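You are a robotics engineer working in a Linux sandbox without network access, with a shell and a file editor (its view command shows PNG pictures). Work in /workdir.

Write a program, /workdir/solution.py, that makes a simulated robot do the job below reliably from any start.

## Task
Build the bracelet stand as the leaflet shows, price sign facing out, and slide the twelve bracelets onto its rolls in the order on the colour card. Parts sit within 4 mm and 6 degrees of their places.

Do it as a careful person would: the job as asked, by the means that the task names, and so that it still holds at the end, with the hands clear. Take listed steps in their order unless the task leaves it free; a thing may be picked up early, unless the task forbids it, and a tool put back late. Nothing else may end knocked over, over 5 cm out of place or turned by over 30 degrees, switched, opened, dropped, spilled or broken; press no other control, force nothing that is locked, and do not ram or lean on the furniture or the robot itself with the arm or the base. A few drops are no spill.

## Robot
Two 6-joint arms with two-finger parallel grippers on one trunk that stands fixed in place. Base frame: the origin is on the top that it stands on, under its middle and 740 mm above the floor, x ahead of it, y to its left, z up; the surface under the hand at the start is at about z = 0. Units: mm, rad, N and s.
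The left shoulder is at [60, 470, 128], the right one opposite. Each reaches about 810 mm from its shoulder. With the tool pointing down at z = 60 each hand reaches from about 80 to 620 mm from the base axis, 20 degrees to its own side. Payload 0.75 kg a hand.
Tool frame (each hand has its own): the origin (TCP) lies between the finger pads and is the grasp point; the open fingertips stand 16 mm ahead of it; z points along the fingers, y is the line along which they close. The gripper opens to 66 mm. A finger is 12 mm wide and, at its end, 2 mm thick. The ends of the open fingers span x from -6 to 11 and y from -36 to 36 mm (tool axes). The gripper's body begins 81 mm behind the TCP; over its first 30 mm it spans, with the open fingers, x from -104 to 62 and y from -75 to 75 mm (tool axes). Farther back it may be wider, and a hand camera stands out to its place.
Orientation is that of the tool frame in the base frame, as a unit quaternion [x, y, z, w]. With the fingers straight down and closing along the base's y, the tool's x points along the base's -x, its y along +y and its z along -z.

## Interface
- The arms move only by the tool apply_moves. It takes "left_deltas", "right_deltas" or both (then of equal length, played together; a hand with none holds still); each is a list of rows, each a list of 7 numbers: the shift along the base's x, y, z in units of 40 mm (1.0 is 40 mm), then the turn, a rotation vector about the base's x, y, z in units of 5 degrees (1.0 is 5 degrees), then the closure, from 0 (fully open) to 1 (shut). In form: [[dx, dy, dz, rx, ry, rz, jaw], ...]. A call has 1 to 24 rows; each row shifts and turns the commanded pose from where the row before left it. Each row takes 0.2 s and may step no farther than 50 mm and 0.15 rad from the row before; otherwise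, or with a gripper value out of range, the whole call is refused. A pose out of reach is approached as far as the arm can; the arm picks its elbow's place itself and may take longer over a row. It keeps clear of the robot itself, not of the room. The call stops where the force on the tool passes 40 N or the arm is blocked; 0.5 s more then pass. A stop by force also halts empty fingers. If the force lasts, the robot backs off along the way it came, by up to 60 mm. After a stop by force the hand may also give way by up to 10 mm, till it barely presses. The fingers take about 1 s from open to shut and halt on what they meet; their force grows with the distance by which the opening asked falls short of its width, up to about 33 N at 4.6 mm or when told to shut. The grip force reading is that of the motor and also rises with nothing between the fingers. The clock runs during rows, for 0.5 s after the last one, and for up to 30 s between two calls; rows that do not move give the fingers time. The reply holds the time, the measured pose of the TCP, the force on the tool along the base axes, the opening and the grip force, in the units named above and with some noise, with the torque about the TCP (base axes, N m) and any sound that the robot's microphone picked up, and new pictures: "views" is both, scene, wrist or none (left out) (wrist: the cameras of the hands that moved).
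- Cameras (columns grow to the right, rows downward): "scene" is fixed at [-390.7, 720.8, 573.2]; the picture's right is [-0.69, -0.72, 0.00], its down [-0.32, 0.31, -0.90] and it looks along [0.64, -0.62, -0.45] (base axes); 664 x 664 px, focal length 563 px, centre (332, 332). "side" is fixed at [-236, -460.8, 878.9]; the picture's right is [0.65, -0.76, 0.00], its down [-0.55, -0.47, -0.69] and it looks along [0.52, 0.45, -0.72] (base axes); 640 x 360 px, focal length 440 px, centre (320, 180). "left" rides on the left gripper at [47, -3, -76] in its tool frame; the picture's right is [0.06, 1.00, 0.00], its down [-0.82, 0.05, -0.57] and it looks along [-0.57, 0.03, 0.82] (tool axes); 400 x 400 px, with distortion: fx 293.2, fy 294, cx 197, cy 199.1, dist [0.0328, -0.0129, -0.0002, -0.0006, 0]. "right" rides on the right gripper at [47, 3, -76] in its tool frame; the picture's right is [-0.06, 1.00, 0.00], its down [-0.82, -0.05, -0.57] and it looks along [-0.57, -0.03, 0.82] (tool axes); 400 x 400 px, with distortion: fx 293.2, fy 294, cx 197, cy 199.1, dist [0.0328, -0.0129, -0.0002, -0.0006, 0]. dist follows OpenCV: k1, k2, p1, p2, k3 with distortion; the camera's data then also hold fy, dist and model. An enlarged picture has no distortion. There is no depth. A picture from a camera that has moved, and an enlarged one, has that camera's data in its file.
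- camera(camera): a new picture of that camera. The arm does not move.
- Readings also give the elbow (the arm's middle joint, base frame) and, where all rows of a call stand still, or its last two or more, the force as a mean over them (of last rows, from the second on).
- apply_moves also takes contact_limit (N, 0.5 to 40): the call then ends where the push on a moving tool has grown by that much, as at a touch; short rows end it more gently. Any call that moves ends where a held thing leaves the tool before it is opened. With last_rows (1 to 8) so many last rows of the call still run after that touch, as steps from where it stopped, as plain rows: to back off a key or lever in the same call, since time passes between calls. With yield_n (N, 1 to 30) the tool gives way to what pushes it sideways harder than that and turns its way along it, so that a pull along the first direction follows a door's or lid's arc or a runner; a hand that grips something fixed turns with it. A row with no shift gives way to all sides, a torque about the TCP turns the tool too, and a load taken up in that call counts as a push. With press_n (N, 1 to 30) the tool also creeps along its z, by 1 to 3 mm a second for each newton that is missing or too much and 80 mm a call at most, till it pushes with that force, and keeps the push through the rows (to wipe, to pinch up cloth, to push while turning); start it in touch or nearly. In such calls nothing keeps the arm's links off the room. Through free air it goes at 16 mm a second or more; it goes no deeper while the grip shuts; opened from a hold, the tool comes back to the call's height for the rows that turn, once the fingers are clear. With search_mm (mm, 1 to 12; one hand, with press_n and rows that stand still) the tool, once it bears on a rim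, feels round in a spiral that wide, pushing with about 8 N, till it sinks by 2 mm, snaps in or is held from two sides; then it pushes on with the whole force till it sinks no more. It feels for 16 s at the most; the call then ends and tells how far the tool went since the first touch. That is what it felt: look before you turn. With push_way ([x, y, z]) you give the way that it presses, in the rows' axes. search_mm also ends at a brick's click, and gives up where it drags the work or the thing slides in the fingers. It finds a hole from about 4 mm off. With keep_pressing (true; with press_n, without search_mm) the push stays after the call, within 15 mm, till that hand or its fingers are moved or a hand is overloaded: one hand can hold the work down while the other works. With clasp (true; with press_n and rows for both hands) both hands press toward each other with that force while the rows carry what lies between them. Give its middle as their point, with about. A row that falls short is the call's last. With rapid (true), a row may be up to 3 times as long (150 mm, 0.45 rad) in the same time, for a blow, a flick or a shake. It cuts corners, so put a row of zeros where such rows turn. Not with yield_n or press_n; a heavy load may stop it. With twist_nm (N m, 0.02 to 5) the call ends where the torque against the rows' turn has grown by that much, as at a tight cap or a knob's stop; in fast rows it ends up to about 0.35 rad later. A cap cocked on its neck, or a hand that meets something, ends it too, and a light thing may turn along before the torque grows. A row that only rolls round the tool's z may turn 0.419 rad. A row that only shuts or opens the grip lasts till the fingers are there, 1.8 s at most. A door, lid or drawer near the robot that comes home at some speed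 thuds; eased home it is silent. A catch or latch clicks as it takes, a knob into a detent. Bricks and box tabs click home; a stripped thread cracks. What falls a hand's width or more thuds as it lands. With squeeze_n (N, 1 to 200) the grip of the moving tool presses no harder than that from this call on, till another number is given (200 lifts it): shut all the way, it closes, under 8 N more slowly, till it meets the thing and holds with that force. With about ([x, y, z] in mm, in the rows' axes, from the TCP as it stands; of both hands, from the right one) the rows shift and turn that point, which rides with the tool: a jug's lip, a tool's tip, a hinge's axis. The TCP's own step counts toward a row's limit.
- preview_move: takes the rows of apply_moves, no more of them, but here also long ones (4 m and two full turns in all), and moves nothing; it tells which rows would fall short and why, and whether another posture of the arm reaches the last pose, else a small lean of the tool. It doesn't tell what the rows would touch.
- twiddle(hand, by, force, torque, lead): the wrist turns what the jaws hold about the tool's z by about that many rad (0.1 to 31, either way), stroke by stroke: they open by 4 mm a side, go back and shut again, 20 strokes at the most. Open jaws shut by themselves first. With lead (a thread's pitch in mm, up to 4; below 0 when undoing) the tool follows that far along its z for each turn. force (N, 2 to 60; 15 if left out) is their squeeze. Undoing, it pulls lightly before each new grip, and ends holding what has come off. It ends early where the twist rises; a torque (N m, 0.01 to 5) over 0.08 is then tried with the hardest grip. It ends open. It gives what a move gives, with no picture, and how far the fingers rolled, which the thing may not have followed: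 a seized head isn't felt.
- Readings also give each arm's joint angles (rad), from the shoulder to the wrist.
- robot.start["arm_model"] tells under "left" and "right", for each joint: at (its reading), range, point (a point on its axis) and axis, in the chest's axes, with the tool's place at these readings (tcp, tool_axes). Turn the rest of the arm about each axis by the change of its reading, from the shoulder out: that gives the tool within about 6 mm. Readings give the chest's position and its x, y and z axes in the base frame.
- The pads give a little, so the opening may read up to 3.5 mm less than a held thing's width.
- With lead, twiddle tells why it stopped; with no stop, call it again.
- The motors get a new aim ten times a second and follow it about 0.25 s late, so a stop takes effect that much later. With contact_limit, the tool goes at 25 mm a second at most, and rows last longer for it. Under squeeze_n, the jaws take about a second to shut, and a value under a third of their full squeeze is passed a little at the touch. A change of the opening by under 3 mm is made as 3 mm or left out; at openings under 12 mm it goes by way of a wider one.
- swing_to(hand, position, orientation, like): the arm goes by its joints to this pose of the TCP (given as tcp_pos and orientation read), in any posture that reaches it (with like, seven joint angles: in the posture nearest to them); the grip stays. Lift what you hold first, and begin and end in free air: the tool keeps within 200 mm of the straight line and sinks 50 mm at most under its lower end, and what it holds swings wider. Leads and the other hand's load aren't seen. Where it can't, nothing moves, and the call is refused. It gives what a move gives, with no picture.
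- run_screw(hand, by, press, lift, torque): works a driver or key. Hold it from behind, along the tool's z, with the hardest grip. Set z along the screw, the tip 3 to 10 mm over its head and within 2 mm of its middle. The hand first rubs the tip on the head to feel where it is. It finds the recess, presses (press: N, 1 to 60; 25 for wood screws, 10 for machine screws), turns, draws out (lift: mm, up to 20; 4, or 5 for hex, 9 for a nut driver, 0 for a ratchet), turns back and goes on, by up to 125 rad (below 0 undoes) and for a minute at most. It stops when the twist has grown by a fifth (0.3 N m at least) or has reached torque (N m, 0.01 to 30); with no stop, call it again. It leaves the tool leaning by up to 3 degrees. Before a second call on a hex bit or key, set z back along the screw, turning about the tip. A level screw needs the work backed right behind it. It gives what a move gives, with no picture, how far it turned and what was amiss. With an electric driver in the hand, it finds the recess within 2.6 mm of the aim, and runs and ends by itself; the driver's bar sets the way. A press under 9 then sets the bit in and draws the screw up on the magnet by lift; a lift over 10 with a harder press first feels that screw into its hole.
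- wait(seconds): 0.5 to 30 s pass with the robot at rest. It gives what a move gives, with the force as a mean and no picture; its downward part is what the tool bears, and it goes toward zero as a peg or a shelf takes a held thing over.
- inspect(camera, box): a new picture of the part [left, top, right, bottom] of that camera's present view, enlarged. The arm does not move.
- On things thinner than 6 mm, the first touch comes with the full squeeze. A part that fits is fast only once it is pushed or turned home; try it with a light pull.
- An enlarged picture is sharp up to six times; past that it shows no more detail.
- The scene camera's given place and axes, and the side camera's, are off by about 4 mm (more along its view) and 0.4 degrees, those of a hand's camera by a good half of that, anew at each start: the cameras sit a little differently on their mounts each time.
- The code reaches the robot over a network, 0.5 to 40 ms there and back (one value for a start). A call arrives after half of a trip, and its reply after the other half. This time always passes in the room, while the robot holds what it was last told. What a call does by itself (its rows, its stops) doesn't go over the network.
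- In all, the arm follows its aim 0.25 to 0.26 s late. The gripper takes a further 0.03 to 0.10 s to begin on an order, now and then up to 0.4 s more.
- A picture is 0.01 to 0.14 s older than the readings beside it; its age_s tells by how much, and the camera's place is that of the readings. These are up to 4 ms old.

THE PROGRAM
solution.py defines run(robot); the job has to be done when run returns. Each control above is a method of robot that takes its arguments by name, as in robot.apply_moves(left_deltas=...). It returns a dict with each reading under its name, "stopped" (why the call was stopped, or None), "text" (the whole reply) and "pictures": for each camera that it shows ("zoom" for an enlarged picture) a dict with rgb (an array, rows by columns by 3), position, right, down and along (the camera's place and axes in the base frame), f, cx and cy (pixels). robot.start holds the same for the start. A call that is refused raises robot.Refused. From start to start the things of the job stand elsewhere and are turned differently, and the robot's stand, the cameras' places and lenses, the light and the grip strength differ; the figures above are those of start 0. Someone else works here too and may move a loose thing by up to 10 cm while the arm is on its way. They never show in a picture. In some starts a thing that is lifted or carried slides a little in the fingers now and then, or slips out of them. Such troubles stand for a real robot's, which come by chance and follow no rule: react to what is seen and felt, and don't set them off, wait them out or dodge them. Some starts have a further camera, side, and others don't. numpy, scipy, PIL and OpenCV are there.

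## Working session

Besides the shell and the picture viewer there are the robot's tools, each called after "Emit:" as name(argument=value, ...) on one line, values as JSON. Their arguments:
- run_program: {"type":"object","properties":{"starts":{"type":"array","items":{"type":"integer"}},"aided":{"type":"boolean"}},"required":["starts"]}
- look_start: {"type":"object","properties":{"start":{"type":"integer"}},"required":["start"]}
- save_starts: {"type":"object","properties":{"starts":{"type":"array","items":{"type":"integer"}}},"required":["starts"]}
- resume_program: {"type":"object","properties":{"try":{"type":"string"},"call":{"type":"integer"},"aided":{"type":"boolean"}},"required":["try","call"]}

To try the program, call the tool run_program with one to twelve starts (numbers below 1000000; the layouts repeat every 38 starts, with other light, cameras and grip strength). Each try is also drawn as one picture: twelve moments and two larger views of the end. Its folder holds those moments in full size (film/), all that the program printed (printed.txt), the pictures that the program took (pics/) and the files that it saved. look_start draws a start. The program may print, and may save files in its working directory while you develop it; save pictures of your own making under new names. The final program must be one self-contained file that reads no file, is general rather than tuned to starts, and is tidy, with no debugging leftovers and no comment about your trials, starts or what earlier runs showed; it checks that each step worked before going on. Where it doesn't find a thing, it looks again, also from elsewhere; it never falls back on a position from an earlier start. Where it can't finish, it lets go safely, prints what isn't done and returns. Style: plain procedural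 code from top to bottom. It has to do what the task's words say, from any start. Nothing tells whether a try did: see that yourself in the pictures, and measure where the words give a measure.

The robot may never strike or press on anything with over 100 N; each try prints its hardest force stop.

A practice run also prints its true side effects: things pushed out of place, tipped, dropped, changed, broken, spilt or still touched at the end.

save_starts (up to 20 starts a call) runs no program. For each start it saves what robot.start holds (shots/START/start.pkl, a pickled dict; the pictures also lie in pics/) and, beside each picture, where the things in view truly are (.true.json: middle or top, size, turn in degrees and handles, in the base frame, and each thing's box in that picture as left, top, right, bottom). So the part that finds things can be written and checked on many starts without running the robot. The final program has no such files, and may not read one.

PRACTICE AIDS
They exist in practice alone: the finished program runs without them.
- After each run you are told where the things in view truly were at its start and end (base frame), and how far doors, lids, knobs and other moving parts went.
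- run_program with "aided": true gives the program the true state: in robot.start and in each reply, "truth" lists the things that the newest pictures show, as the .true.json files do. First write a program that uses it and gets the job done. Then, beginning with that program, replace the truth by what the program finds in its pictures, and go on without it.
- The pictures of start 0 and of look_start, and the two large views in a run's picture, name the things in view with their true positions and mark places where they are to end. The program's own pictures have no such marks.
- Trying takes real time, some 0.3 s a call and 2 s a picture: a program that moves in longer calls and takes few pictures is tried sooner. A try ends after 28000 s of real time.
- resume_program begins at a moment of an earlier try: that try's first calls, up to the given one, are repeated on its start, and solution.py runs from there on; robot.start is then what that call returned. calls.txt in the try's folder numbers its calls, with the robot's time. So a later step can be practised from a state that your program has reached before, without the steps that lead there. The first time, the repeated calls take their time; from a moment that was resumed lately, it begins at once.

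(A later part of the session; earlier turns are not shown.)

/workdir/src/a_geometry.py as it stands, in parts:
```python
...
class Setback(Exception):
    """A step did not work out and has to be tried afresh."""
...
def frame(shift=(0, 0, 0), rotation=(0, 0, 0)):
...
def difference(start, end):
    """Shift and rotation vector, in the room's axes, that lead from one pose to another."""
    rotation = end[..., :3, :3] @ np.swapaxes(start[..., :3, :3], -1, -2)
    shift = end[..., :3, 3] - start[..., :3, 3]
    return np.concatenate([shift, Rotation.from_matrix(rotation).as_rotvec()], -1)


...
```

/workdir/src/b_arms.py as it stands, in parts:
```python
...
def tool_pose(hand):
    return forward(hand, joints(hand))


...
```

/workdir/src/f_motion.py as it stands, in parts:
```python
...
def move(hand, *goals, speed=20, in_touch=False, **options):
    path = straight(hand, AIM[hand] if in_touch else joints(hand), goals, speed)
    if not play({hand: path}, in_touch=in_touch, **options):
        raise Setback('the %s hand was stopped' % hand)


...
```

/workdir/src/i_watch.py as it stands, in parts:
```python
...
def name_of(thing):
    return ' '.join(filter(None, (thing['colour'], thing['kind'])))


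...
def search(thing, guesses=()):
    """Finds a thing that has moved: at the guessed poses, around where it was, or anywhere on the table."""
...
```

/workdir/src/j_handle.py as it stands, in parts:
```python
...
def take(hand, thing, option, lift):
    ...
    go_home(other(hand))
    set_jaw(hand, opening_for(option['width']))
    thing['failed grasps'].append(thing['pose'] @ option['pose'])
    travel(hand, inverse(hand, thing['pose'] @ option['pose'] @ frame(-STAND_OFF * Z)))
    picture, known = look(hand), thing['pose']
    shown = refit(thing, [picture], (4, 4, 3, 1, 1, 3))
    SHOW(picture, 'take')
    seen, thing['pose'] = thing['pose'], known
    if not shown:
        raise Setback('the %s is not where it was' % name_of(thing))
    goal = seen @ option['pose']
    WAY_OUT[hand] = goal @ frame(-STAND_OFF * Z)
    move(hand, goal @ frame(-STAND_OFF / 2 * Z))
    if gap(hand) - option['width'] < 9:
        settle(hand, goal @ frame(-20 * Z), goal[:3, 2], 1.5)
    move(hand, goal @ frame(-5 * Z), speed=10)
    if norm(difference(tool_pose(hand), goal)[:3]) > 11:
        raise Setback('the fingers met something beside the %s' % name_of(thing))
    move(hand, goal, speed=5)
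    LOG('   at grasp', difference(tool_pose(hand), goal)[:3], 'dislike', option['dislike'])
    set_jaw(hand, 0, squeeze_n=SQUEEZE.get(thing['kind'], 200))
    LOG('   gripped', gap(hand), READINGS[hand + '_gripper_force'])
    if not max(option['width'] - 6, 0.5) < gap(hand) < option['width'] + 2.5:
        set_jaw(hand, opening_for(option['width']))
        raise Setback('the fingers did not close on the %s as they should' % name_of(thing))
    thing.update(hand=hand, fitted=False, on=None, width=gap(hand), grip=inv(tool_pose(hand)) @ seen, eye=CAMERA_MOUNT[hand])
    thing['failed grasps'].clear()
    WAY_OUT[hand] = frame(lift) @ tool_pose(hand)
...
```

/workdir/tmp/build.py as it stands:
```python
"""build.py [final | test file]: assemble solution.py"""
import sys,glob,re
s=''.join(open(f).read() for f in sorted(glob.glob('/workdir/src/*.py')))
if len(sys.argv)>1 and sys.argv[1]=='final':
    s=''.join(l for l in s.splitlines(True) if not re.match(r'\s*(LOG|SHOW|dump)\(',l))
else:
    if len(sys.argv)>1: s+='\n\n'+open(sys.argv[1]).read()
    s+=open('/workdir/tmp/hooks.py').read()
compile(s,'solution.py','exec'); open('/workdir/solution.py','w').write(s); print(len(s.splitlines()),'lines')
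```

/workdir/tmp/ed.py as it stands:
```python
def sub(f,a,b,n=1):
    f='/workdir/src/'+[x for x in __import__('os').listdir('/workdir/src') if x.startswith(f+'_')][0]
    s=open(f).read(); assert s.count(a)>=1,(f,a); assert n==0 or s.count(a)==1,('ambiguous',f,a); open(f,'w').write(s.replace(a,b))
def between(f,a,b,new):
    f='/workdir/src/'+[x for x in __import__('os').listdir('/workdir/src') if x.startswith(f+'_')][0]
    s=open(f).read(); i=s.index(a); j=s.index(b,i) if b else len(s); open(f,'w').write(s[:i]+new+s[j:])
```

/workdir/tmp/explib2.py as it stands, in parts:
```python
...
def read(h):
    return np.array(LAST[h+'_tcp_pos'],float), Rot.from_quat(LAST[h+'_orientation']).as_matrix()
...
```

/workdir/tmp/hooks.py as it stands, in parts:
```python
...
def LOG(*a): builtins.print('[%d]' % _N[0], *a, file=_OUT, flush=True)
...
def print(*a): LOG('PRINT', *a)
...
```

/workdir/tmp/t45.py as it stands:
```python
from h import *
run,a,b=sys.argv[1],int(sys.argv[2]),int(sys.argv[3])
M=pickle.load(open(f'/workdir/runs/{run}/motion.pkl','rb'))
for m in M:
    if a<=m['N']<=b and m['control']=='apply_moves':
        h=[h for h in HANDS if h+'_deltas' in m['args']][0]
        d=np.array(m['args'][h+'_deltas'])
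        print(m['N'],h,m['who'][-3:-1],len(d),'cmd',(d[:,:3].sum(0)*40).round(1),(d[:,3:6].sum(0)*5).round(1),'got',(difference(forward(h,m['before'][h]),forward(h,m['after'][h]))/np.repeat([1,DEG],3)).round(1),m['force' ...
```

```bash
cd /workdir; ls runs/037_start23 | head; cat tmp/seg.sh; sed -n 120,225p src/f_motion.py
```

```text
aligns.pkl
calls.txt
film
film.png
motion.pkl
out.txt
pics
printed.txt
s134.pkl
s175.pkl
seg () 
{ 
    awk -v a=$2 -v b=$3 '{c=$1; gsub(/[\[\]]/,"",c); if(c+0>=a&&c+0<=b)print}' runs/$1/out.txt | grep -v "view\|votes" | cut -c1-${W:-135}
}

def travel(hand, goal):
    """Moves an arm through free air."""
    for margin in (22, 13):
        path = route(hand, goal, margin)
        if path is not None:
            return follow(hand, path)
    raise Setback('no free way for the %s arm' % hand)


def follow(hand, path):
    if not play({hand: path}):
        raise Setback('the %s arm was stopped on its way' % hand)


def straight(hand, start, goals, speed):
    """Joint angles for each row of a move of the tool along straight lines; speed is in mm a row."""
    poses = [forward(hand, start)]
    for goal in goals:
        step = difference(poses[-1], goal)
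        count = int(max(norm(step[:3]) / speed, norm(step[3:]) / min(0.06, speed / 150))) + 1
        poses += list(motion_about(poses[-1][:3, 3], np.outer(np.arange(1, count + 1) / count, step)) @ poses[-1])
    path = inverse(hand, np.array(poses))
    if joint_room(path[1:]).min() < -0.14 or np.abs(np.diff(path, axis=0)).max() > 1:
        raise Setback('the %s arm cannot reach' % hand)
    return path[1:]


def move(hand, *goals, speed=20, in_touch=False, **options):
    path = straight(hand, AIM[hand] if in_touch else joints(hand), goals, speed)
    if not play({hand: path}, in_touch=in_touch, **options):
        raise Setback('the %s hand was stopped' % hand)


def ease(hand):
    """Takes the push off a hand that was aimed beyond what it touches."""
    move(hand, tool_pose(hand), speed=8, in_touch=True)


def settle(hand, goal, way, tolerance):
    """Brings the tool to a pose with every joint arriving as it will go on when the tool moves along way."""
    q = inverse(hand, goal)
    run_up = 0.006 * np.sign(inverse(hand, frame(10 * way) @ goal) - q)
    for _ in range(5):
        play({hand: [q - run_up, q - run_up, q - run_up / 2, q]})
        miss = difference(tool_pose(hand), goal)
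        LOG('   settle', miss[:3].round(1), (miss[3:] / DEG).round(1))
        if norm(np.cross(miss[:3], way)) + 0.15 * abs(miss[:3] @ way) + 40 * norm(miss[3:]) < tolerance:
            return


def set_jaw(hand, opening, **options):
    JAW[hand] = float(np.clip(1 - opening / 66, 0, 1))
    if opening == 0 or abs(gap(hand) - opening) > 2:
        play({hand: []}, rest=4, **options)


def view_from(hand, camera):
    """What is needed to tell which points a hand's camera would show from a pose."""
    view = {'pose': camera, 'f': 293, 'centre': np.array([198, 199]), 'hand': hand, 'gap': gap(hand),
            'rgb': np.empty((400, 400, 0)), 'balls': present_balls(other(hand))}
    return dict(view, free=free_pixels(view))


def look(hand, points=None):
    """A picture from a hand's camera; with points, an enlarged one of the part that holds them."""
    if points is None:
        return develop(hand, call('camera', camera=hand)['pictures'][hand])
    pixels = project(view_from(hand, tool_pose(hand) @ CAMERA_MOUNT[hand]), points)[0].clip(0, 399)
    half = int(np.clip(np.ptp(pixels, axis=0).max() / 2 + 15, 50, 199))
    left, top = (np.clip((pixels.min(0) + pixels.max(0)) / 2, half, 399 - half) - half).astype(int).tolist()
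    return develop(hand, call('inspect', camera=hand, box=[left, top, left + 2 * half, top + 2 * half])['pictures']['zoom'])


def camera_poses(target, distance, heading, pitch, roll):
    """Poses of a camera that looks at a target; pitch counts down from level, and roll 0 has the sky at the bottom."""
    heading, pitch, roll, distance = np.broadcast_arrays(heading, pitch, roll, distance)
    return (frame(target) @ turn(Z, heading) @ turn(Y, 90 * DEG + pitch) @ turn(Z, 90 * DEG + roll)
            @ frame(-np.multiply.outer(distance, Z)))


def survey_joints(hand, bearing, out, pitch, height):
    """The posture in which the camera hangs at a height, out from the shoulder, and looks outward and down."""
    heading = bearing * DEG * (1 if hand == 'right' else -1)
    tool = turn(Z, heading) @ turn(Y, (125 + pitch) * DEG)
    place = SHOULDER[hand] * (1, 1, 0) + (out * np.cos(heading), out * np.sin(heading), height)
    return inverse(hand, frame(place) @ tool @ frame(-CAMERA_MOUNT[hand][:3, 3]))


HOME = {hand: survey_joints(hand, 0, 190, 62, 380) for hand in HANDS}


def go_home(hand):
    if np.abs(joints(hand) - HOME[hand]).max() > 0.15:
        travel(hand, HOME[hand])


def viewpoints(hand, target, distances, pitches):
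    """Postures, clear of everything, from which the camera has a target in the free half of its view."""
    grid = np.meshgrid(distances, np.arange(0, 360, 20) * DEG, np.array(pitches) * DEG, np.arange(0, 360, 45) * DEG)
    cameras = camera_poses(target, *[axis.ravel() for axis in grid]) @ turn(X, -10 * DEG)
    q = inverse(hand, cameras @ inv(CAMERA_MOUNT[hand]))
    able = (joint_room(q) > 0.1) & (np.abs(q[:, 3]) < 2)
    q, cameras = q[able], cameras[able]
    clear = clearance(hand, q, carried_balls(hand), all_but(held_by(hand))) > 24 if len(q) else []
    return q[clear], cameras[clear]
```

```bash
cd /workdir; cat > tmp/t50.py <<'E'
import glob,re,numpy as np,sys
rows=[]
for f in sorted(glob.glob('/workdir/runs/03[0-9]*/out.txt')):
    L=open(f).read().splitlines()
    for i,l in enumerate(L):
        if 'at grasp' in l:
            js=[j for j in range(i-1,max(i-9,0),-1) if 'refit' in L[j]]
            if not js: continue
            j=js[0]
            m=re.search(r'refit (.*) \[(.*)\] share (\S+) paint (\S+) doubt (\S+)',L[j])
            if not m: continue
            v=np.array(m.group(2).split(),float)
            g=np.array(re.search(r'grasp \[(.*)\]',l).group(1).split(),float)
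            nxt=L[i+1]
            rows.append((f.split('/')[3],L[j].split()[0],m.group(1),v,float(m.group(3)),float(m.group(5)),g,nxt))
print(len(rows))
n=np.array([np.linalg.norm(r[3][:3]) for r in rows]); z=np.array([r[3][2] for r in rows]); s=np.array([r[4] for r in rows])
print('jump',np.percentile(n,[50,90,97,99,100])); print('z',np.percentile(z,[0,1,3,10,50,90,97,99,100])); print('share',np.percentile(s,[0,1,3,10,50]))
g=np.array([np.linalg.norm(r[6]) for r in rows]); print('miss',np.percentile(g,[50,90,97,99,100]))
for r in rows:
    if np.linalg.norm(r[3][:3])>8 or r[4]<0.7 or abs(r[3][2])>4 or np.linalg.norm(r[6])>4: print(r[0],r[1],r[2],r[3][:3].round(1),r[4],r[5],r[6].round(1),r[7][:40])
E
python3 tmp/t50.py; sed -n '/^def align/,/^def /p' src/e_calib.py src/c_pictures.py src/d_find.py
```

```text
622
jump [ 2.12389714  4.09585034  5.83470988  8.04420422 12.94562088]
z [-6.72   -1.7595 -1.2274 -0.439   0.75    2.219   3.4148  4.7349 10.49  ]
share [0.61   0.6742 0.7663 0.84   0.93  ]
miss [ 1.18021163  2.18797623  2.81839141  3.38725348 15.6701372 ]
032_start1 [314] teal bracelet [ 1.1 -0.2  4.8] 0.8 0.45 [ 1.2 -0.6 -0.6] [318]    gripped 55.7 12.4
033_start12 [210] orange bracelet [ 8.5 -3.8 -4.5] 0.8 0.59 [ 3.   1.8 -2.8] [214]    gripped 54.8 11.6
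033_start14 [131] short post [-0.3 -0.7 -6.7] 0.73 1.38 [ 0.8 -0.2 -0.3] [135]    gripped 20.8 33.4
033_start2 [744] purple bracelet [ 2.1 -2.3  1.6] 0.67 0.48 [0.5 0.1 0.5] [748]    gripped 54.9 12.0
034_start78 [128] sign [-1.4 -0.4  5.2] 1.0 0.93 [-2.2  0.6 -3.3] [132]    gripped 14.7 33.2
034_start87 [83] orange bracelet [ 5.2 -3.8 -1.8] 0.66 0.65 [ 1.8 -1.3 -1.8] [87]    gripped 56.5 11.7
034_start89 [85] short post [-5.4  0.5  6.5] 0.75 0.95 [ 0.1  0.6 -3. ] [89]    gripped 20.8 33.0
034_start89 [753] sign [2.9 7.6 0.4] 0.98 0.41 [1.4 1.1 0.2] [760]    gripped 58.9 32.6
034_start90 [87] teal bracelet [ 5.3 -0.9  1.3] 0.66 0.64 [-1.3 -1.5 -2.1] [91]    gripped 55.2 12.3
035_start41 [338] green bracelet [ 0.5  0.8 10.2] 0.65 0.41 [-0.2  0.3 -0.5] [342]    gripped 55.2 12.4
035_start44 [407] tall post [-4.8 -3.6  4.3] 0.61 1.36 [-0.8 -0.9 -0.7] [411]    gripped 18.2 33.1
035_start48 [84] short post [6.9 5.6 2.8] 0.72 0.63 [-1.  -1.4 -2.9] [88]    gripped 20.8 32.4
035_start48 [102] short post [-4.3  2.5  4.5] 0.62 0.65 [-0.7 -1.4 -0.1] [106]    gripped 20.8 33.0
035_start48 [155] short post [0.9 2.  5. ] 0.63 0.66 [ 0.8 -0.2  1.3] [159]    gripped 20.8 32.6
035_start48 [231] short post [ 1.2  0.3 10.5] 0.75 0.49 [ 0.1  1.1 -0.7] [235]    gripped 20.8 32.9
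037_start21 [629] sign [-1.8  5.8  2.4] 0.91 1.01 [ -3.3  -1.3 -15.3] [633]    gripped 14.9 20.5
037_start22 [122] short post [-4.  11.7  3.8] 0.85 0.7 [ 0.7 -0.1  1.2] [126]    gripped 21.0 31.2
037_start23 [311] green bracelet [ 1.8 -0.9  4.4] 0.92 0.44 [ 0.4 -0.5  0.2] [315]    gripped 54.7 12.5
037_start23 [729] sign [-1.6 -2.1  5. ] 0.96 0.56 [ 0.3 -0.2  1. ] [733]    gripped 14.8 33.1
037_start26 [809] orange bracelet [-2.8  3.   0.2] 0.69 0.56 [ 0.1 -0.6  1.4] [813]    gripped 54.6 12.2
def align(things, pictures, spread, others=None):
    """The motion that lays the things' edges, as one body, on those in the pictures.

    spread: how far off they may be, as mm along and degrees about x, y and z.
    Gives the motion, the share of edge points that it explains and its doubt in mm.
    """
    spread = np.array(spread, float) * [1, 1, 1, DEG, DEG, DEG]
    centre, total, share, doubt = things[0]['pose'][:3, 3], np.zeros(6), 0, np.inf
    others = all_but(*things) if others is None else others
    for narrowing in (1, 0.3, 0.05):
        moved = [dict(thing, pose=motion_about(centre, total) @ thing['pose']) for thing in things]
        found = []
        for picture in pictures:
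            eye = picture['pose'][:3, 3]
            for thing in moved:
                spacing = max(4 * norm(thing['pose'][:3, 3] - eye) / picture['f'], radius_of(thing['kind']) / 40)
                points, ways = edge_points(thing, eye, spacing)
                seen = in_sight(picture, points, moved + others) & (np.abs((unit(points - eye) * ways).sum(1)) < 0.97)
                if seen.sum() > 4:
                    contrast, jacobian, pitch, grid, across = edge_profiles(
                        picture, points[seen], ways[seen], centre + total[:3], spread * narrowing)
                    strength = contrast / (contrast + 10) + paint_steps(picture, thing, points[seen], grid, across, pitch)
                    found.append((contrast, strength, jacobian, np.full(seen.sum(), pitch)))
        if sum(len(entry[0]) for entry in found) < 20:
            return np.eye(4), 0, np.inf
        contrast, strength, jacobian, pitch = (np.concatenate(column) for column in zip(*found))
        step = best_step(strength, jacobian, spread * narrowing, (total, spread)) if narrowing > 0.1 else np.zeros(6)
        step, share, firmness = polish(contrast, jacobian, pitch, step, (total, spread))
        total = np.r_[total[:3] + step[:3], difference(np.eye(4), frame(rotation=step[3:]) @ frame(rotation=total[3:]))[3:]]
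        doubt = np.sqrt(np.trace(inv(firmness)[:3, :3]))
    return motion_about(centre, total), share, doubt


def paint_steps(picture, thing, points, grid, across, pitch):
```

```bash
cd /workdir; . tmp/seg.sh; seg 037_start21 615 680; cd tmp; python3 t45.py 037_start21 628 636
```

```text
[618]    camera [-1.4  -0.46  0.66  0.14 -0.48 -0.02] share 0.94 doubt 0.17 1
[621]    camera [ 0.63 -1.14  0.65 -0.03 -0.2   0.07] share 0.96 doubt 0.25 1
[621]    refit orange bracelet [-0.89 -0.64 -0.06 -0.05  0.05  0.85] share 0.89 paint 0.65 doubt 0.20
[622]    off by 1.2 mm 0.2 deg
[622] == sign 
[624]    refit sign [ 0.5   1.26  0.41 -0.31 -0.71 -1.15] share 0.99 paint 0.26 doubt 0.77
[624] PRINT Moving the sign to a handier spot.
[629]    refit sign [-1.85  5.75  2.44  1.43  0.2   0.3 ] share 0.91 paint 0.72 doubt 1.01
[632]    at grasp [ -3.3   -1.34 -15.26] dislike 1
[633]    gripped 14.9 20.5
[633] PRINT Trying again: the right arm cannot reach
[635] PRINT Moving the sign to a handier spot.
[645]    off by 118.2 mm 161.5 deg
[647]    refit sign [ 5.14 -1.02 -0.4  -0.2  -0.31 -0.23] share 0.98 paint 0.46 doubt 1.10
[651]    refit sign [-1.07 -4.58 -0.33  0.09 -0.32  0.41] share 1.00 paint 0.34 doubt 0.43
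[653]    settle [ 0.1 -0.3  1.2] [-0.1 -0.1 -0.3]
[655]    at grasp [0.99 1.26 2.69] dislike 0.1111111111111111
[656]    gripped 58.9 20.5
[662]    camera [-2.11 -1.42  0.69 -0.01 -0.36  0.04] share 0.96 doubt 0.37 1
[665]    camera [ 0.95  0.15  1.19 -0.27  0.09  0.06] share 0.93 doubt 0.85 1
[665]    refit sign [ 4.23  0.5   3.42 -1.06 -0.45  0.64] share 0.92 paint 0.52 doubt 0.44
[665]    refit sign [  3.1   -4.7   18.45 -35.13 -22.24  -3.44] share 0.63 paint 0.63 doubt 0.58
[669]    settle [1.4 1.6 4.4] [ 0.6 -0.6  0.3]
[670]    settle [-0.7 -1.6 -1.4] [-0.1  0.3  0. ]
[671]    settle [0.3 0.3 0.1] [-0.1 -0.  -0.2]
[673]    dip [ 0.43 -0.41  8.54 -0.03  0.14 -0.06] [4.1, 3.3, -0.3]
[674]    lower [ 0.29 -0.43 -0.56  0.16 -0.26  0.26] [0.2, -0.2, -2.2]
[675]    lower [ 0.23  0.07  0.84  0.14 -0.05 -0.02] [1.1, 0.5, 0.1]
[679]    camera [-1.86 -0.63 -0.09 -0.28 -0.31  0.03] share 0.97 doubt 0.29 1
628 right ['travel', 'follow'] 6 cmd [  0.7  20.7 -57.4] [ 1.5 -2.7  0.3] got [ -0.3  22.2 -68.2   1.5  -2.8   0.2] [6.2, 4.2, -1.4] q [ 0.63  0.91  1.    1.11  0.61 -1.39]
630 right ['take', 'move'] 4 cmd [ 5.8 29.9 -8.6] [2.  0.3 0.1] got [ 5.5 30.1 -6.2  2.   0.4  0.2] [-6.6, -3.1, 0.1] q [ 0.66  1.03  0.8   1.06  0.62 -1.28]
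631 right ['take', 'move'] 5 cmd [  6.5  21.  -14.4] [ 0.1 -0.1 -0.1] got [  5.9  20.7 -21.7  -0.3  -0.2  -0.2] [9.8, 7.6, -2.7] q [ 0.68  1.18  0.58  0.95  0.64 -1.15]
632 right ['take', 'move'] 4 cmd [1.5 4.2 4. ] [0.3 0.  0. ] got [ 5.   5.8 19.1  1.  -0.4 -0.3] [-8.9, -6.4, 3.2] q [ 0.68  1.21  0.46  0.89  0.68 -1.05]
633 right ['take', 'set_jaw'] 4 cmd [0. 0. 0.] [0. 0. 0.] got [-0.5  0.4 -2.9  0.   0.   0.2] [4.4, 2.8, 0.9] q [ 0.68  1.22  0.45  0.89  0.68 -1.05]
634 left ['recover', '<lambda>'] 4 cmd [0. 0. 0.] [0. 0. 0.] got [0. 0. 0. 0. 0. 0.] [0.7, -0.1, 0.3] q [ 0.01 -0.32  1.66  0.01  1.92 -0.02]
635 right ['recover', '<lambda>'] 4 cmd [0. 0. 0.] [0. 0. 0.] got [ 0.   0.  -0.  -0.1  0.1  0. ] [3.9, 2.1, 0.8] q [ 0.68  1.22  0.45  0.89  0.69 -1.05]
636 right ['travel', 'follow'] 13 cmd [-124.  -137.6   31.4] [ -1.5   2.8 -12.6] got [-122.9 -139.6   33.4   -1.8    1.5  -12.9] [0.7, 0.5, -1.2] q [ 0.69  0.41  1.86  1.98  0.34 -2.16]
```

```bash
cd /workdir/tmp; cat > /tmp/e.py <<'E'
from ed import *
sub('j', """    if not shown:
        raise Setback('the %s is not where it was' % name_of(thing))
    goal""", """    if not shown or norm((seen - known)[:3, 3]) > 5 + 3 * len(thing['failed grasps']):
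        raise Setback('the %s is not where it was' % name_of(thing))
    goal""")
sub('j', """    move(hand, goal @ frame(-5 * Z), speed=10)
    if norm(difference(tool_pose(hand), goal)[:3]) > 11:
        raise Setback('the fingers met something beside the %s' % name_of(thing))
    move(hand, goal, speed=5)
""", """    for stage, speed in ((goal @ frame(-5 * Z), 10), (goal, 5)):
        move(hand, stage, speed=speed)
        LOG('   nearing', difference(tool_pose(hand), stage)[:3])
        if norm(difference(tool_pose(hand), stage)[:3]) > 5 + len(thing['failed grasps']):
            raise Setback('the fingers do not get to the %s' % name_of(thing))
""")
E
PYTHONPATH=. python3 /tmp/e.py; cd ..; python3 tmp/build.py; cat tmp/sum2.sh
```

```text
2113 lines
#!/bin/bash
# only the unusual events of runs given by number prefix
for n in "$@"; do for d in /workdir/runs/${n}*; do echo "## ${d##*/}"; 
awk '/\] ==/{job=$3" "$4" "$5; sub(/ bracelet/,"",job); n=0; next}
/off by/{n++; if($4>=2.5&&$4<60)print "  "$1, job, "off", $4"/"$6; next}
/PRINT|stopped|TEXT|Trace|Error|real time|towed/{sub(/PRINT /,""); sub(/Trying again: /,"! "); print "  "substr($0,1,125)}' $d/out.txt | uniq -f1 -c | sed 's/^ *1 //' | head -${N:-30}; done; done
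```

```bash
cd /workdir; cat src/l_room.py src/g_survey.py
```

```text
# ---------------------------------------------------------------- bringing the base within reach

# The base is too heavy to lift; it is drawn along by a wall between one of its openings and its edge.
# For each wall: its middle, the way outward and its thickness.
WALLS = ([((0, 90.9, 12), Y, 28.2), ((0, -99.4, 12), -Y, 11.2)]
         + [((side * 40.9, y, 12), side * X, 58.2) for side in (-1, 1) for y in (-35, 65)])
FOOTPRINT = np.array([(x, y, -5) for x in np.linspace(-70, 70, 9) for y in np.linspace(-105, 105, 13)
                      if abs(x) == 70 or abs(y) == 105])
FRICTION_RADIUS = 100
HANDY_PLACE = np.array([350, 0])
AWKWARD = 3.2
HEMMED_IN = 6


def awkwardness(pose):
    """The effort of the hardest step, were the stand built with its base at a pose."""
    base, worst = the('base'), 0
    home, base['pose'] = base['pose'], pose
    things = [thing for thing in THINGS if thing['kind'] not in PUT_DOWN or thing['kind'] == 'tall post']
    for job in plan_jobs(COLOURS * 2):
        place, carry = place_for(job)
        things = [thing for thing in things if thing['kind'] != job['kind'] or 'hand' not in thing]
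        if abs(job.get('station', 0)) < 30:
            costs, usual = [], [option for option in GRASPS[job['kind']] if option['dislike'] < 2.5 and fits(job['kind'], option)
                                and (job['kind'] in PEGS or abs((RESTS[job['kind']][0] @ option['pose'])[2, 2]) > 0.65)]
            for width in {option['width'] for option in usual}:
                options = [option for option in usual if option['width'] == width]
                tools = (place @ SYMMETRY[job['kind']])[:, None] @ np.array([option['pose'] for option in options])
                costs += [(effort(hand, tools.reshape(-1, 4, 4), width, carry, things).reshape(tools.shape[:2])
                           + [option['dislike'] for option in options]).min() for hand in HANDS]
            worst = max(worst, min(*costs, 20))
        job['part'] = {'kind': job['kind'], 'pose': place}
        things.append(job['part'])
    base['pose'] = home
    return worst


def remoteness(poses):
    """A rough measure of how far the base is from lying handy, with its front where a wrist can get to."""
    front = apply(poses, [-175 * Y])[..., 0, :2]
    reach = np.min([norm(front - SHOULDER[hand][:2], axis=-1) for hand in HANDS], 0)
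    return norm(poses[..., :2, 3] - HANDY_PLACE, axis=-1) / 100 + (reach - 520).clip(0) / 30


def tow_paths(point, outward, count):
    """Poses of the base while a point of it is drawn along random lines with one bend, and the rest trails behind."""
    poses = [np.tile(the('base')['pose'], (count, 1, 1))]
    angles, bends = np.cumsum(RANDOM.normal(0, (0.7, 1), (count, 2)), 1), RANDOM.integers(4, 24, count)
    for row in range(18):
        ways = 20 * (poses[0] @ turn(Z, np.where(2 * row < bends, *angles.T)))[:, :3, :3] @ outward
        pins = apply(poses[-1], [point])[:, 0]
        levers = pins - poses[-1][:, :3, 3]
        swings = np.cross(levers, ways) * Z / ((levers ** 2).sum(1, keepdims=True) + FRICTION_RADIUS ** 2)
        poses.append(motion_about(pins, np.c_[ways, swings]) @ poses[-1])
    return np.stack(poses, 1)


def brushes(paths, thing):
    """For each pose of the paths, whether the base has come too close to a thing by then."""
    room = distance_to(thing, apply(paths, FOOTPRINT)).min(-1)
    return np.minimum.accumulate(room, -1) < np.minimum(18 if thing['kind'] in PUT_DOWN else 12, room[..., :1] - 2)


def tow_grasp(poses, point, outward, width):
    """Cost, hand and grasp for holding a wall of the base along a path."""
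    things = [thing for thing in all_but(the('base')) if not brushes(poses, thing)[-1]]
    options = [grasp(point, side * outward, -Z, tilt, 10, width, abs(tilt) / 60) for side in (-1, 1) for tilt in range(-40, 41, 10)]
    return min(((effort(hand, poses @ option['pose'], width, 0 * Z, things).max() + option['dislike'], hand, option)
                for hand in HANDS for option in options), key=lambda way: way[0])


def plan_tow():
    """The best way to draw the base to where the stand is easier to build, or None if it is as well left."""
    base, candidates = the('base'), []
    awkward = awkwardness(base['pose'])
    LOG('awkward', awkward)
    if awkward < AWKWARD:
        return None
    for wall in WALLS:
        if tow_grasp(base['pose'][None], *wall)[0] < np.inf:
            paths = tow_paths(*wall[:2], 400)
            trouble = 0.5 + 0.03 * np.arange(paths.shape[1])
            for thing in all_but(base):
                trouble = trouble + brushes(paths, thing) * (0.15 if thing['kind'] in ('bracelet', 'roll', 'sign') else 99)
            rough = trouble + remoteness(paths)
            candidates += [(rough[k, end], trouble[k, end], paths[k, :end + 1], wall) for k, end in enumerate(rough.argmin(1))]
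    best, tried = (awkward + 0.3 * remoteness(base['pose']), None), [base['pose']]
    for _, trouble, poses, wall in sorted(candidates, key=lambda candidate: candidate[0]):
        if len(tried) < 40 and norm(difference(np.array(tried), poses[-1]) * np.repeat([1, 120], 3), axis=1).min() > 18:
            tried.append(poses[-1])
            cost, hand, option = tow_grasp(poses, *wall)
            cost = trouble + 0.2 * cost + 0.3 * remoteness(poses[-1])
            if cost < best[0] - 1:
                cost += awkwardness(poses[-1])
                LOG('  tow', wall[0], place_of(poses[-1]) * (1, 1, 1 / DEG), hand, trouble, 'cost', cost)
                best = min(best, (cost, (hand, option, poses)), key=lambda plan: plan[0])
    return best[1]


def tow(hand, option, poses):
    """Draws the base along a path; the soft arm is aimed beyond its end by as much as it lags."""
    base, lead = the('base'), np.zeros(3)
    try:
        take(hand, base, option, 0 * Z)
        tools = tool_for(base, poses[1:] @ inv(poses[0]) @ base['pose'])
        move(hand, *tools, speed=7, in_touch=True)
        for _ in range(3):
            lead = (lead + 0.8 * difference(tool_pose(hand), tools[-1])[:3] * (1, 1, 0)).clip(-42, 42)
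            move(hand, frame(lead) @ tools[-1], speed=7, in_touch=True)
        LOG('   towed', place_of(base['pose']) * (1, 1, 1 / DEG), place_of(poses[-1]) * (1, 1, 1 / DEG), READINGS[hand + '_ft_force'], gap(hand))
    finally:
        base['lost'] = True
        if base['hand']:
            ease(hand)
            let_go(base)


def hemming(thing, base_pose):
    """How awkward it is to take a thing from where it lies, now and once the stand has been built."""
    costs = []
    for stand in ([], [{'kind': 'built stand', 'pose': base_pose, 'hand': None}]):
        THINGS.extend(stand)
        costs.append(min(best_grasp(hand, thing, LIFT, thing['pose'], LIFT, 0)[0] for hand in HANDS))
    THINGS.pop()
    return costs


def put_aside(thing, base_pose):
    if not thing['hand']:
        locate(thing, free_hand(thing['pose'][:3, 3]))
    shift(thing, LIFT, lambda leeway: hemming(thing, base_pose)[1] < HEMMED_IN + leeway)


def find_lost():
    for thing in THINGS:
        if thing['lost']:
            search(thing)


def make_room(task):
    """Does what comes next to bring the base within easy reach. Tells whether it can stay where it is."""
    find_lost()
    held = [thing for thing in THINGS if thing['hand']]
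    if not held and (not KEEP_FREE or task['round'] % 7 == 0):
        KEEP_FREE.clear()
        task['plan'] = plan_tow() if task['tows'] < 5 else None
        if task['plan'] is None:
            return True
        KEEP_FREE.extend({'kind': 'base', 'pose': pose} for pose in task['plan'][2])
    blocking = held or [thing for thing in THINGS if thing['kind'] in PUT_DOWN and brushes(task['plan'][2], thing)[-1]]
    if blocking:
        put_aside(blocking[0], task['plan'][2][-1])
    else:
        KEEP_FREE.clear()
        task['tows'] += 1
        tow(*task['plan'])
    return False


def keep_in_reach(task):
    """Moves a part that the stand would hem in. Tells whether it can stay where it is."""
    find_lost()
    thing = task['part']
    if not thing['hand']:
        now, later = hemming(thing, the('base')['pose'])
        if later < max(HEMMED_IN, now + 1.5):
            return True
        LOG('hemmed in', name_of(thing), thing['pose'][:2, 3], now, later)
    put_aside(thing, the('base')['pose'])
    return True


# ---------------------------------------------------------------- getting to know the table

# Bearing toward the middle, distance out, pitch and height of the views over the table.
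SURVEYS = ([(68, 250, 72, 350), (48, 170, 72, 350), (20, 170, 72, 350), (-12, 170, 72, 350),
            (-3, 340, 62, 350), (22, 340, 62, 350), (45, 340, 62, 350)],
           [(58, 330, 76, 340), (85, 230, 72, 350), (35, 140, 78, 330), (0, 140, 78, 330), (-22, 170, 72, 350),
            (8, 410, 70, 350), (34, 410, 70, 350)])
STOCK = ([('card', None), ('leaflet', None), ('full holder', None)] + [('roll', None), ('rack', None)] * 2
         + [('bracelet', colour) for colour in COLOURS] * 2 + [('sign', None)])


def survey(views):
    """Pictures of the table from both hands, high above everything on it."""
    pictures = []
    for hand in HANDS if len(THINGS) > 3 else ():
        go_home(hand)
        set_jaw(hand, 66)
    for view in views:
        play({hand: leg(hand, joints(hand), survey_joints(hand, *view)) for hand in HANDS})
        pictures += [look(hand) for hand in HANDS]
    play({hand: leg(hand, joints(hand), HOME[hand]) for hand in HANDS})
    return pictures


def base_views(hand, centre, count):
    """Pictures of the base from postures that differ as much as they can."""
    postures, pictures = viewpoints(hand, centre, (290, 380), (45, 60, 75, 88))[0], []
    chosen = [HOME[hand]]
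    for _ in range(min(count, len(postures))):
        chosen.append(postures[cdist(postures, chosen, 'seuclidean', V=[0.3, 0.5, 0.5, 1, 0.5, 3]).min(1).argmax()])
    for q in sorted(chosen[1:], key=lambda q: q[5]):
        if route(hand, q) is not None:
            travel(hand, q)
            pictures.append(look(hand))
    go_home(hand)
    return pictures


def get_bearings():
    """Calibrates cameras and arms, and finds the base. Gives the pictures taken."""
    add_thing('trunk', LYING)
    for hand in HANDS:
        add_thing('foot', frame(SHOULDER[hand] * (1, 1, 0) + 55 * Z) @ LYING)
    play({hand: leg(hand, joints(hand), joints(hand) + (0, -0.2, 0.05, 0, 0, 0)) for hand in HANDS})
    pictures = survey(SURVEYS[0])
    for hand in HANDS:
        own = [picture for picture in pictures if picture['hand'] == hand]
        measure_table_tint(hand, own)
        calibrate_mount(hand, own[:4])
    for picture in pictures:
        picture['pose'] = forward(picture['hand'], picture['joints']) @ CAMERA_MOUNT[picture['hand']]
        picture['free'] = free_pixels(picture)
    pose = calibrate_joints(pictures)
    if pose is None:
        pictures += survey(SURVEYS[1])
        pose = calibrate_joints(pictures)
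    if pose is None:
        raise Setback('the base was not found')
    LIMITS.update(floor=175, wall=620)
    for hand in HANDS:
        pictures += base_views(hand, pose[:3, 3], 6)
    LIMITS.update(floor=0, wall=WALL)
    add_thing('base', calibrate_joints(pictures))
    return pictures


def take_stock(pictures, wanted):
    """Finds the wanted things on the table, and looks again from elsewhere for those that it misses."""
    missing = list(wanted)
    for views in ((), SURVEYS[1], SURVEYS[0]):
        pictures += survey(views)
        for kind, colour in list(missing):
            finder = {'leaflet': find_leaflet, 'full holder': find_holder}.get(kind)
            pose = finder(pictures) if finder else find(kind, pictures, colour)
            LOG('found', kind, colour, None if pose is None else pose[:3, 3].round())
            if pose is not None:
                missing.remove((kind, colour))
                for part, place in IN_HOLDER.items() if kind == 'full holder' else [(kind, (0, 0, 0))]:
                    add_thing(part, pose @ frame(place), colour)
        if all(kind == 'rack' for kind, _ in missing):
            return
    print('Not found:', ', '.join(name_of({'kind': kind, 'colour': colour}) for kind, colour in missing))
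```

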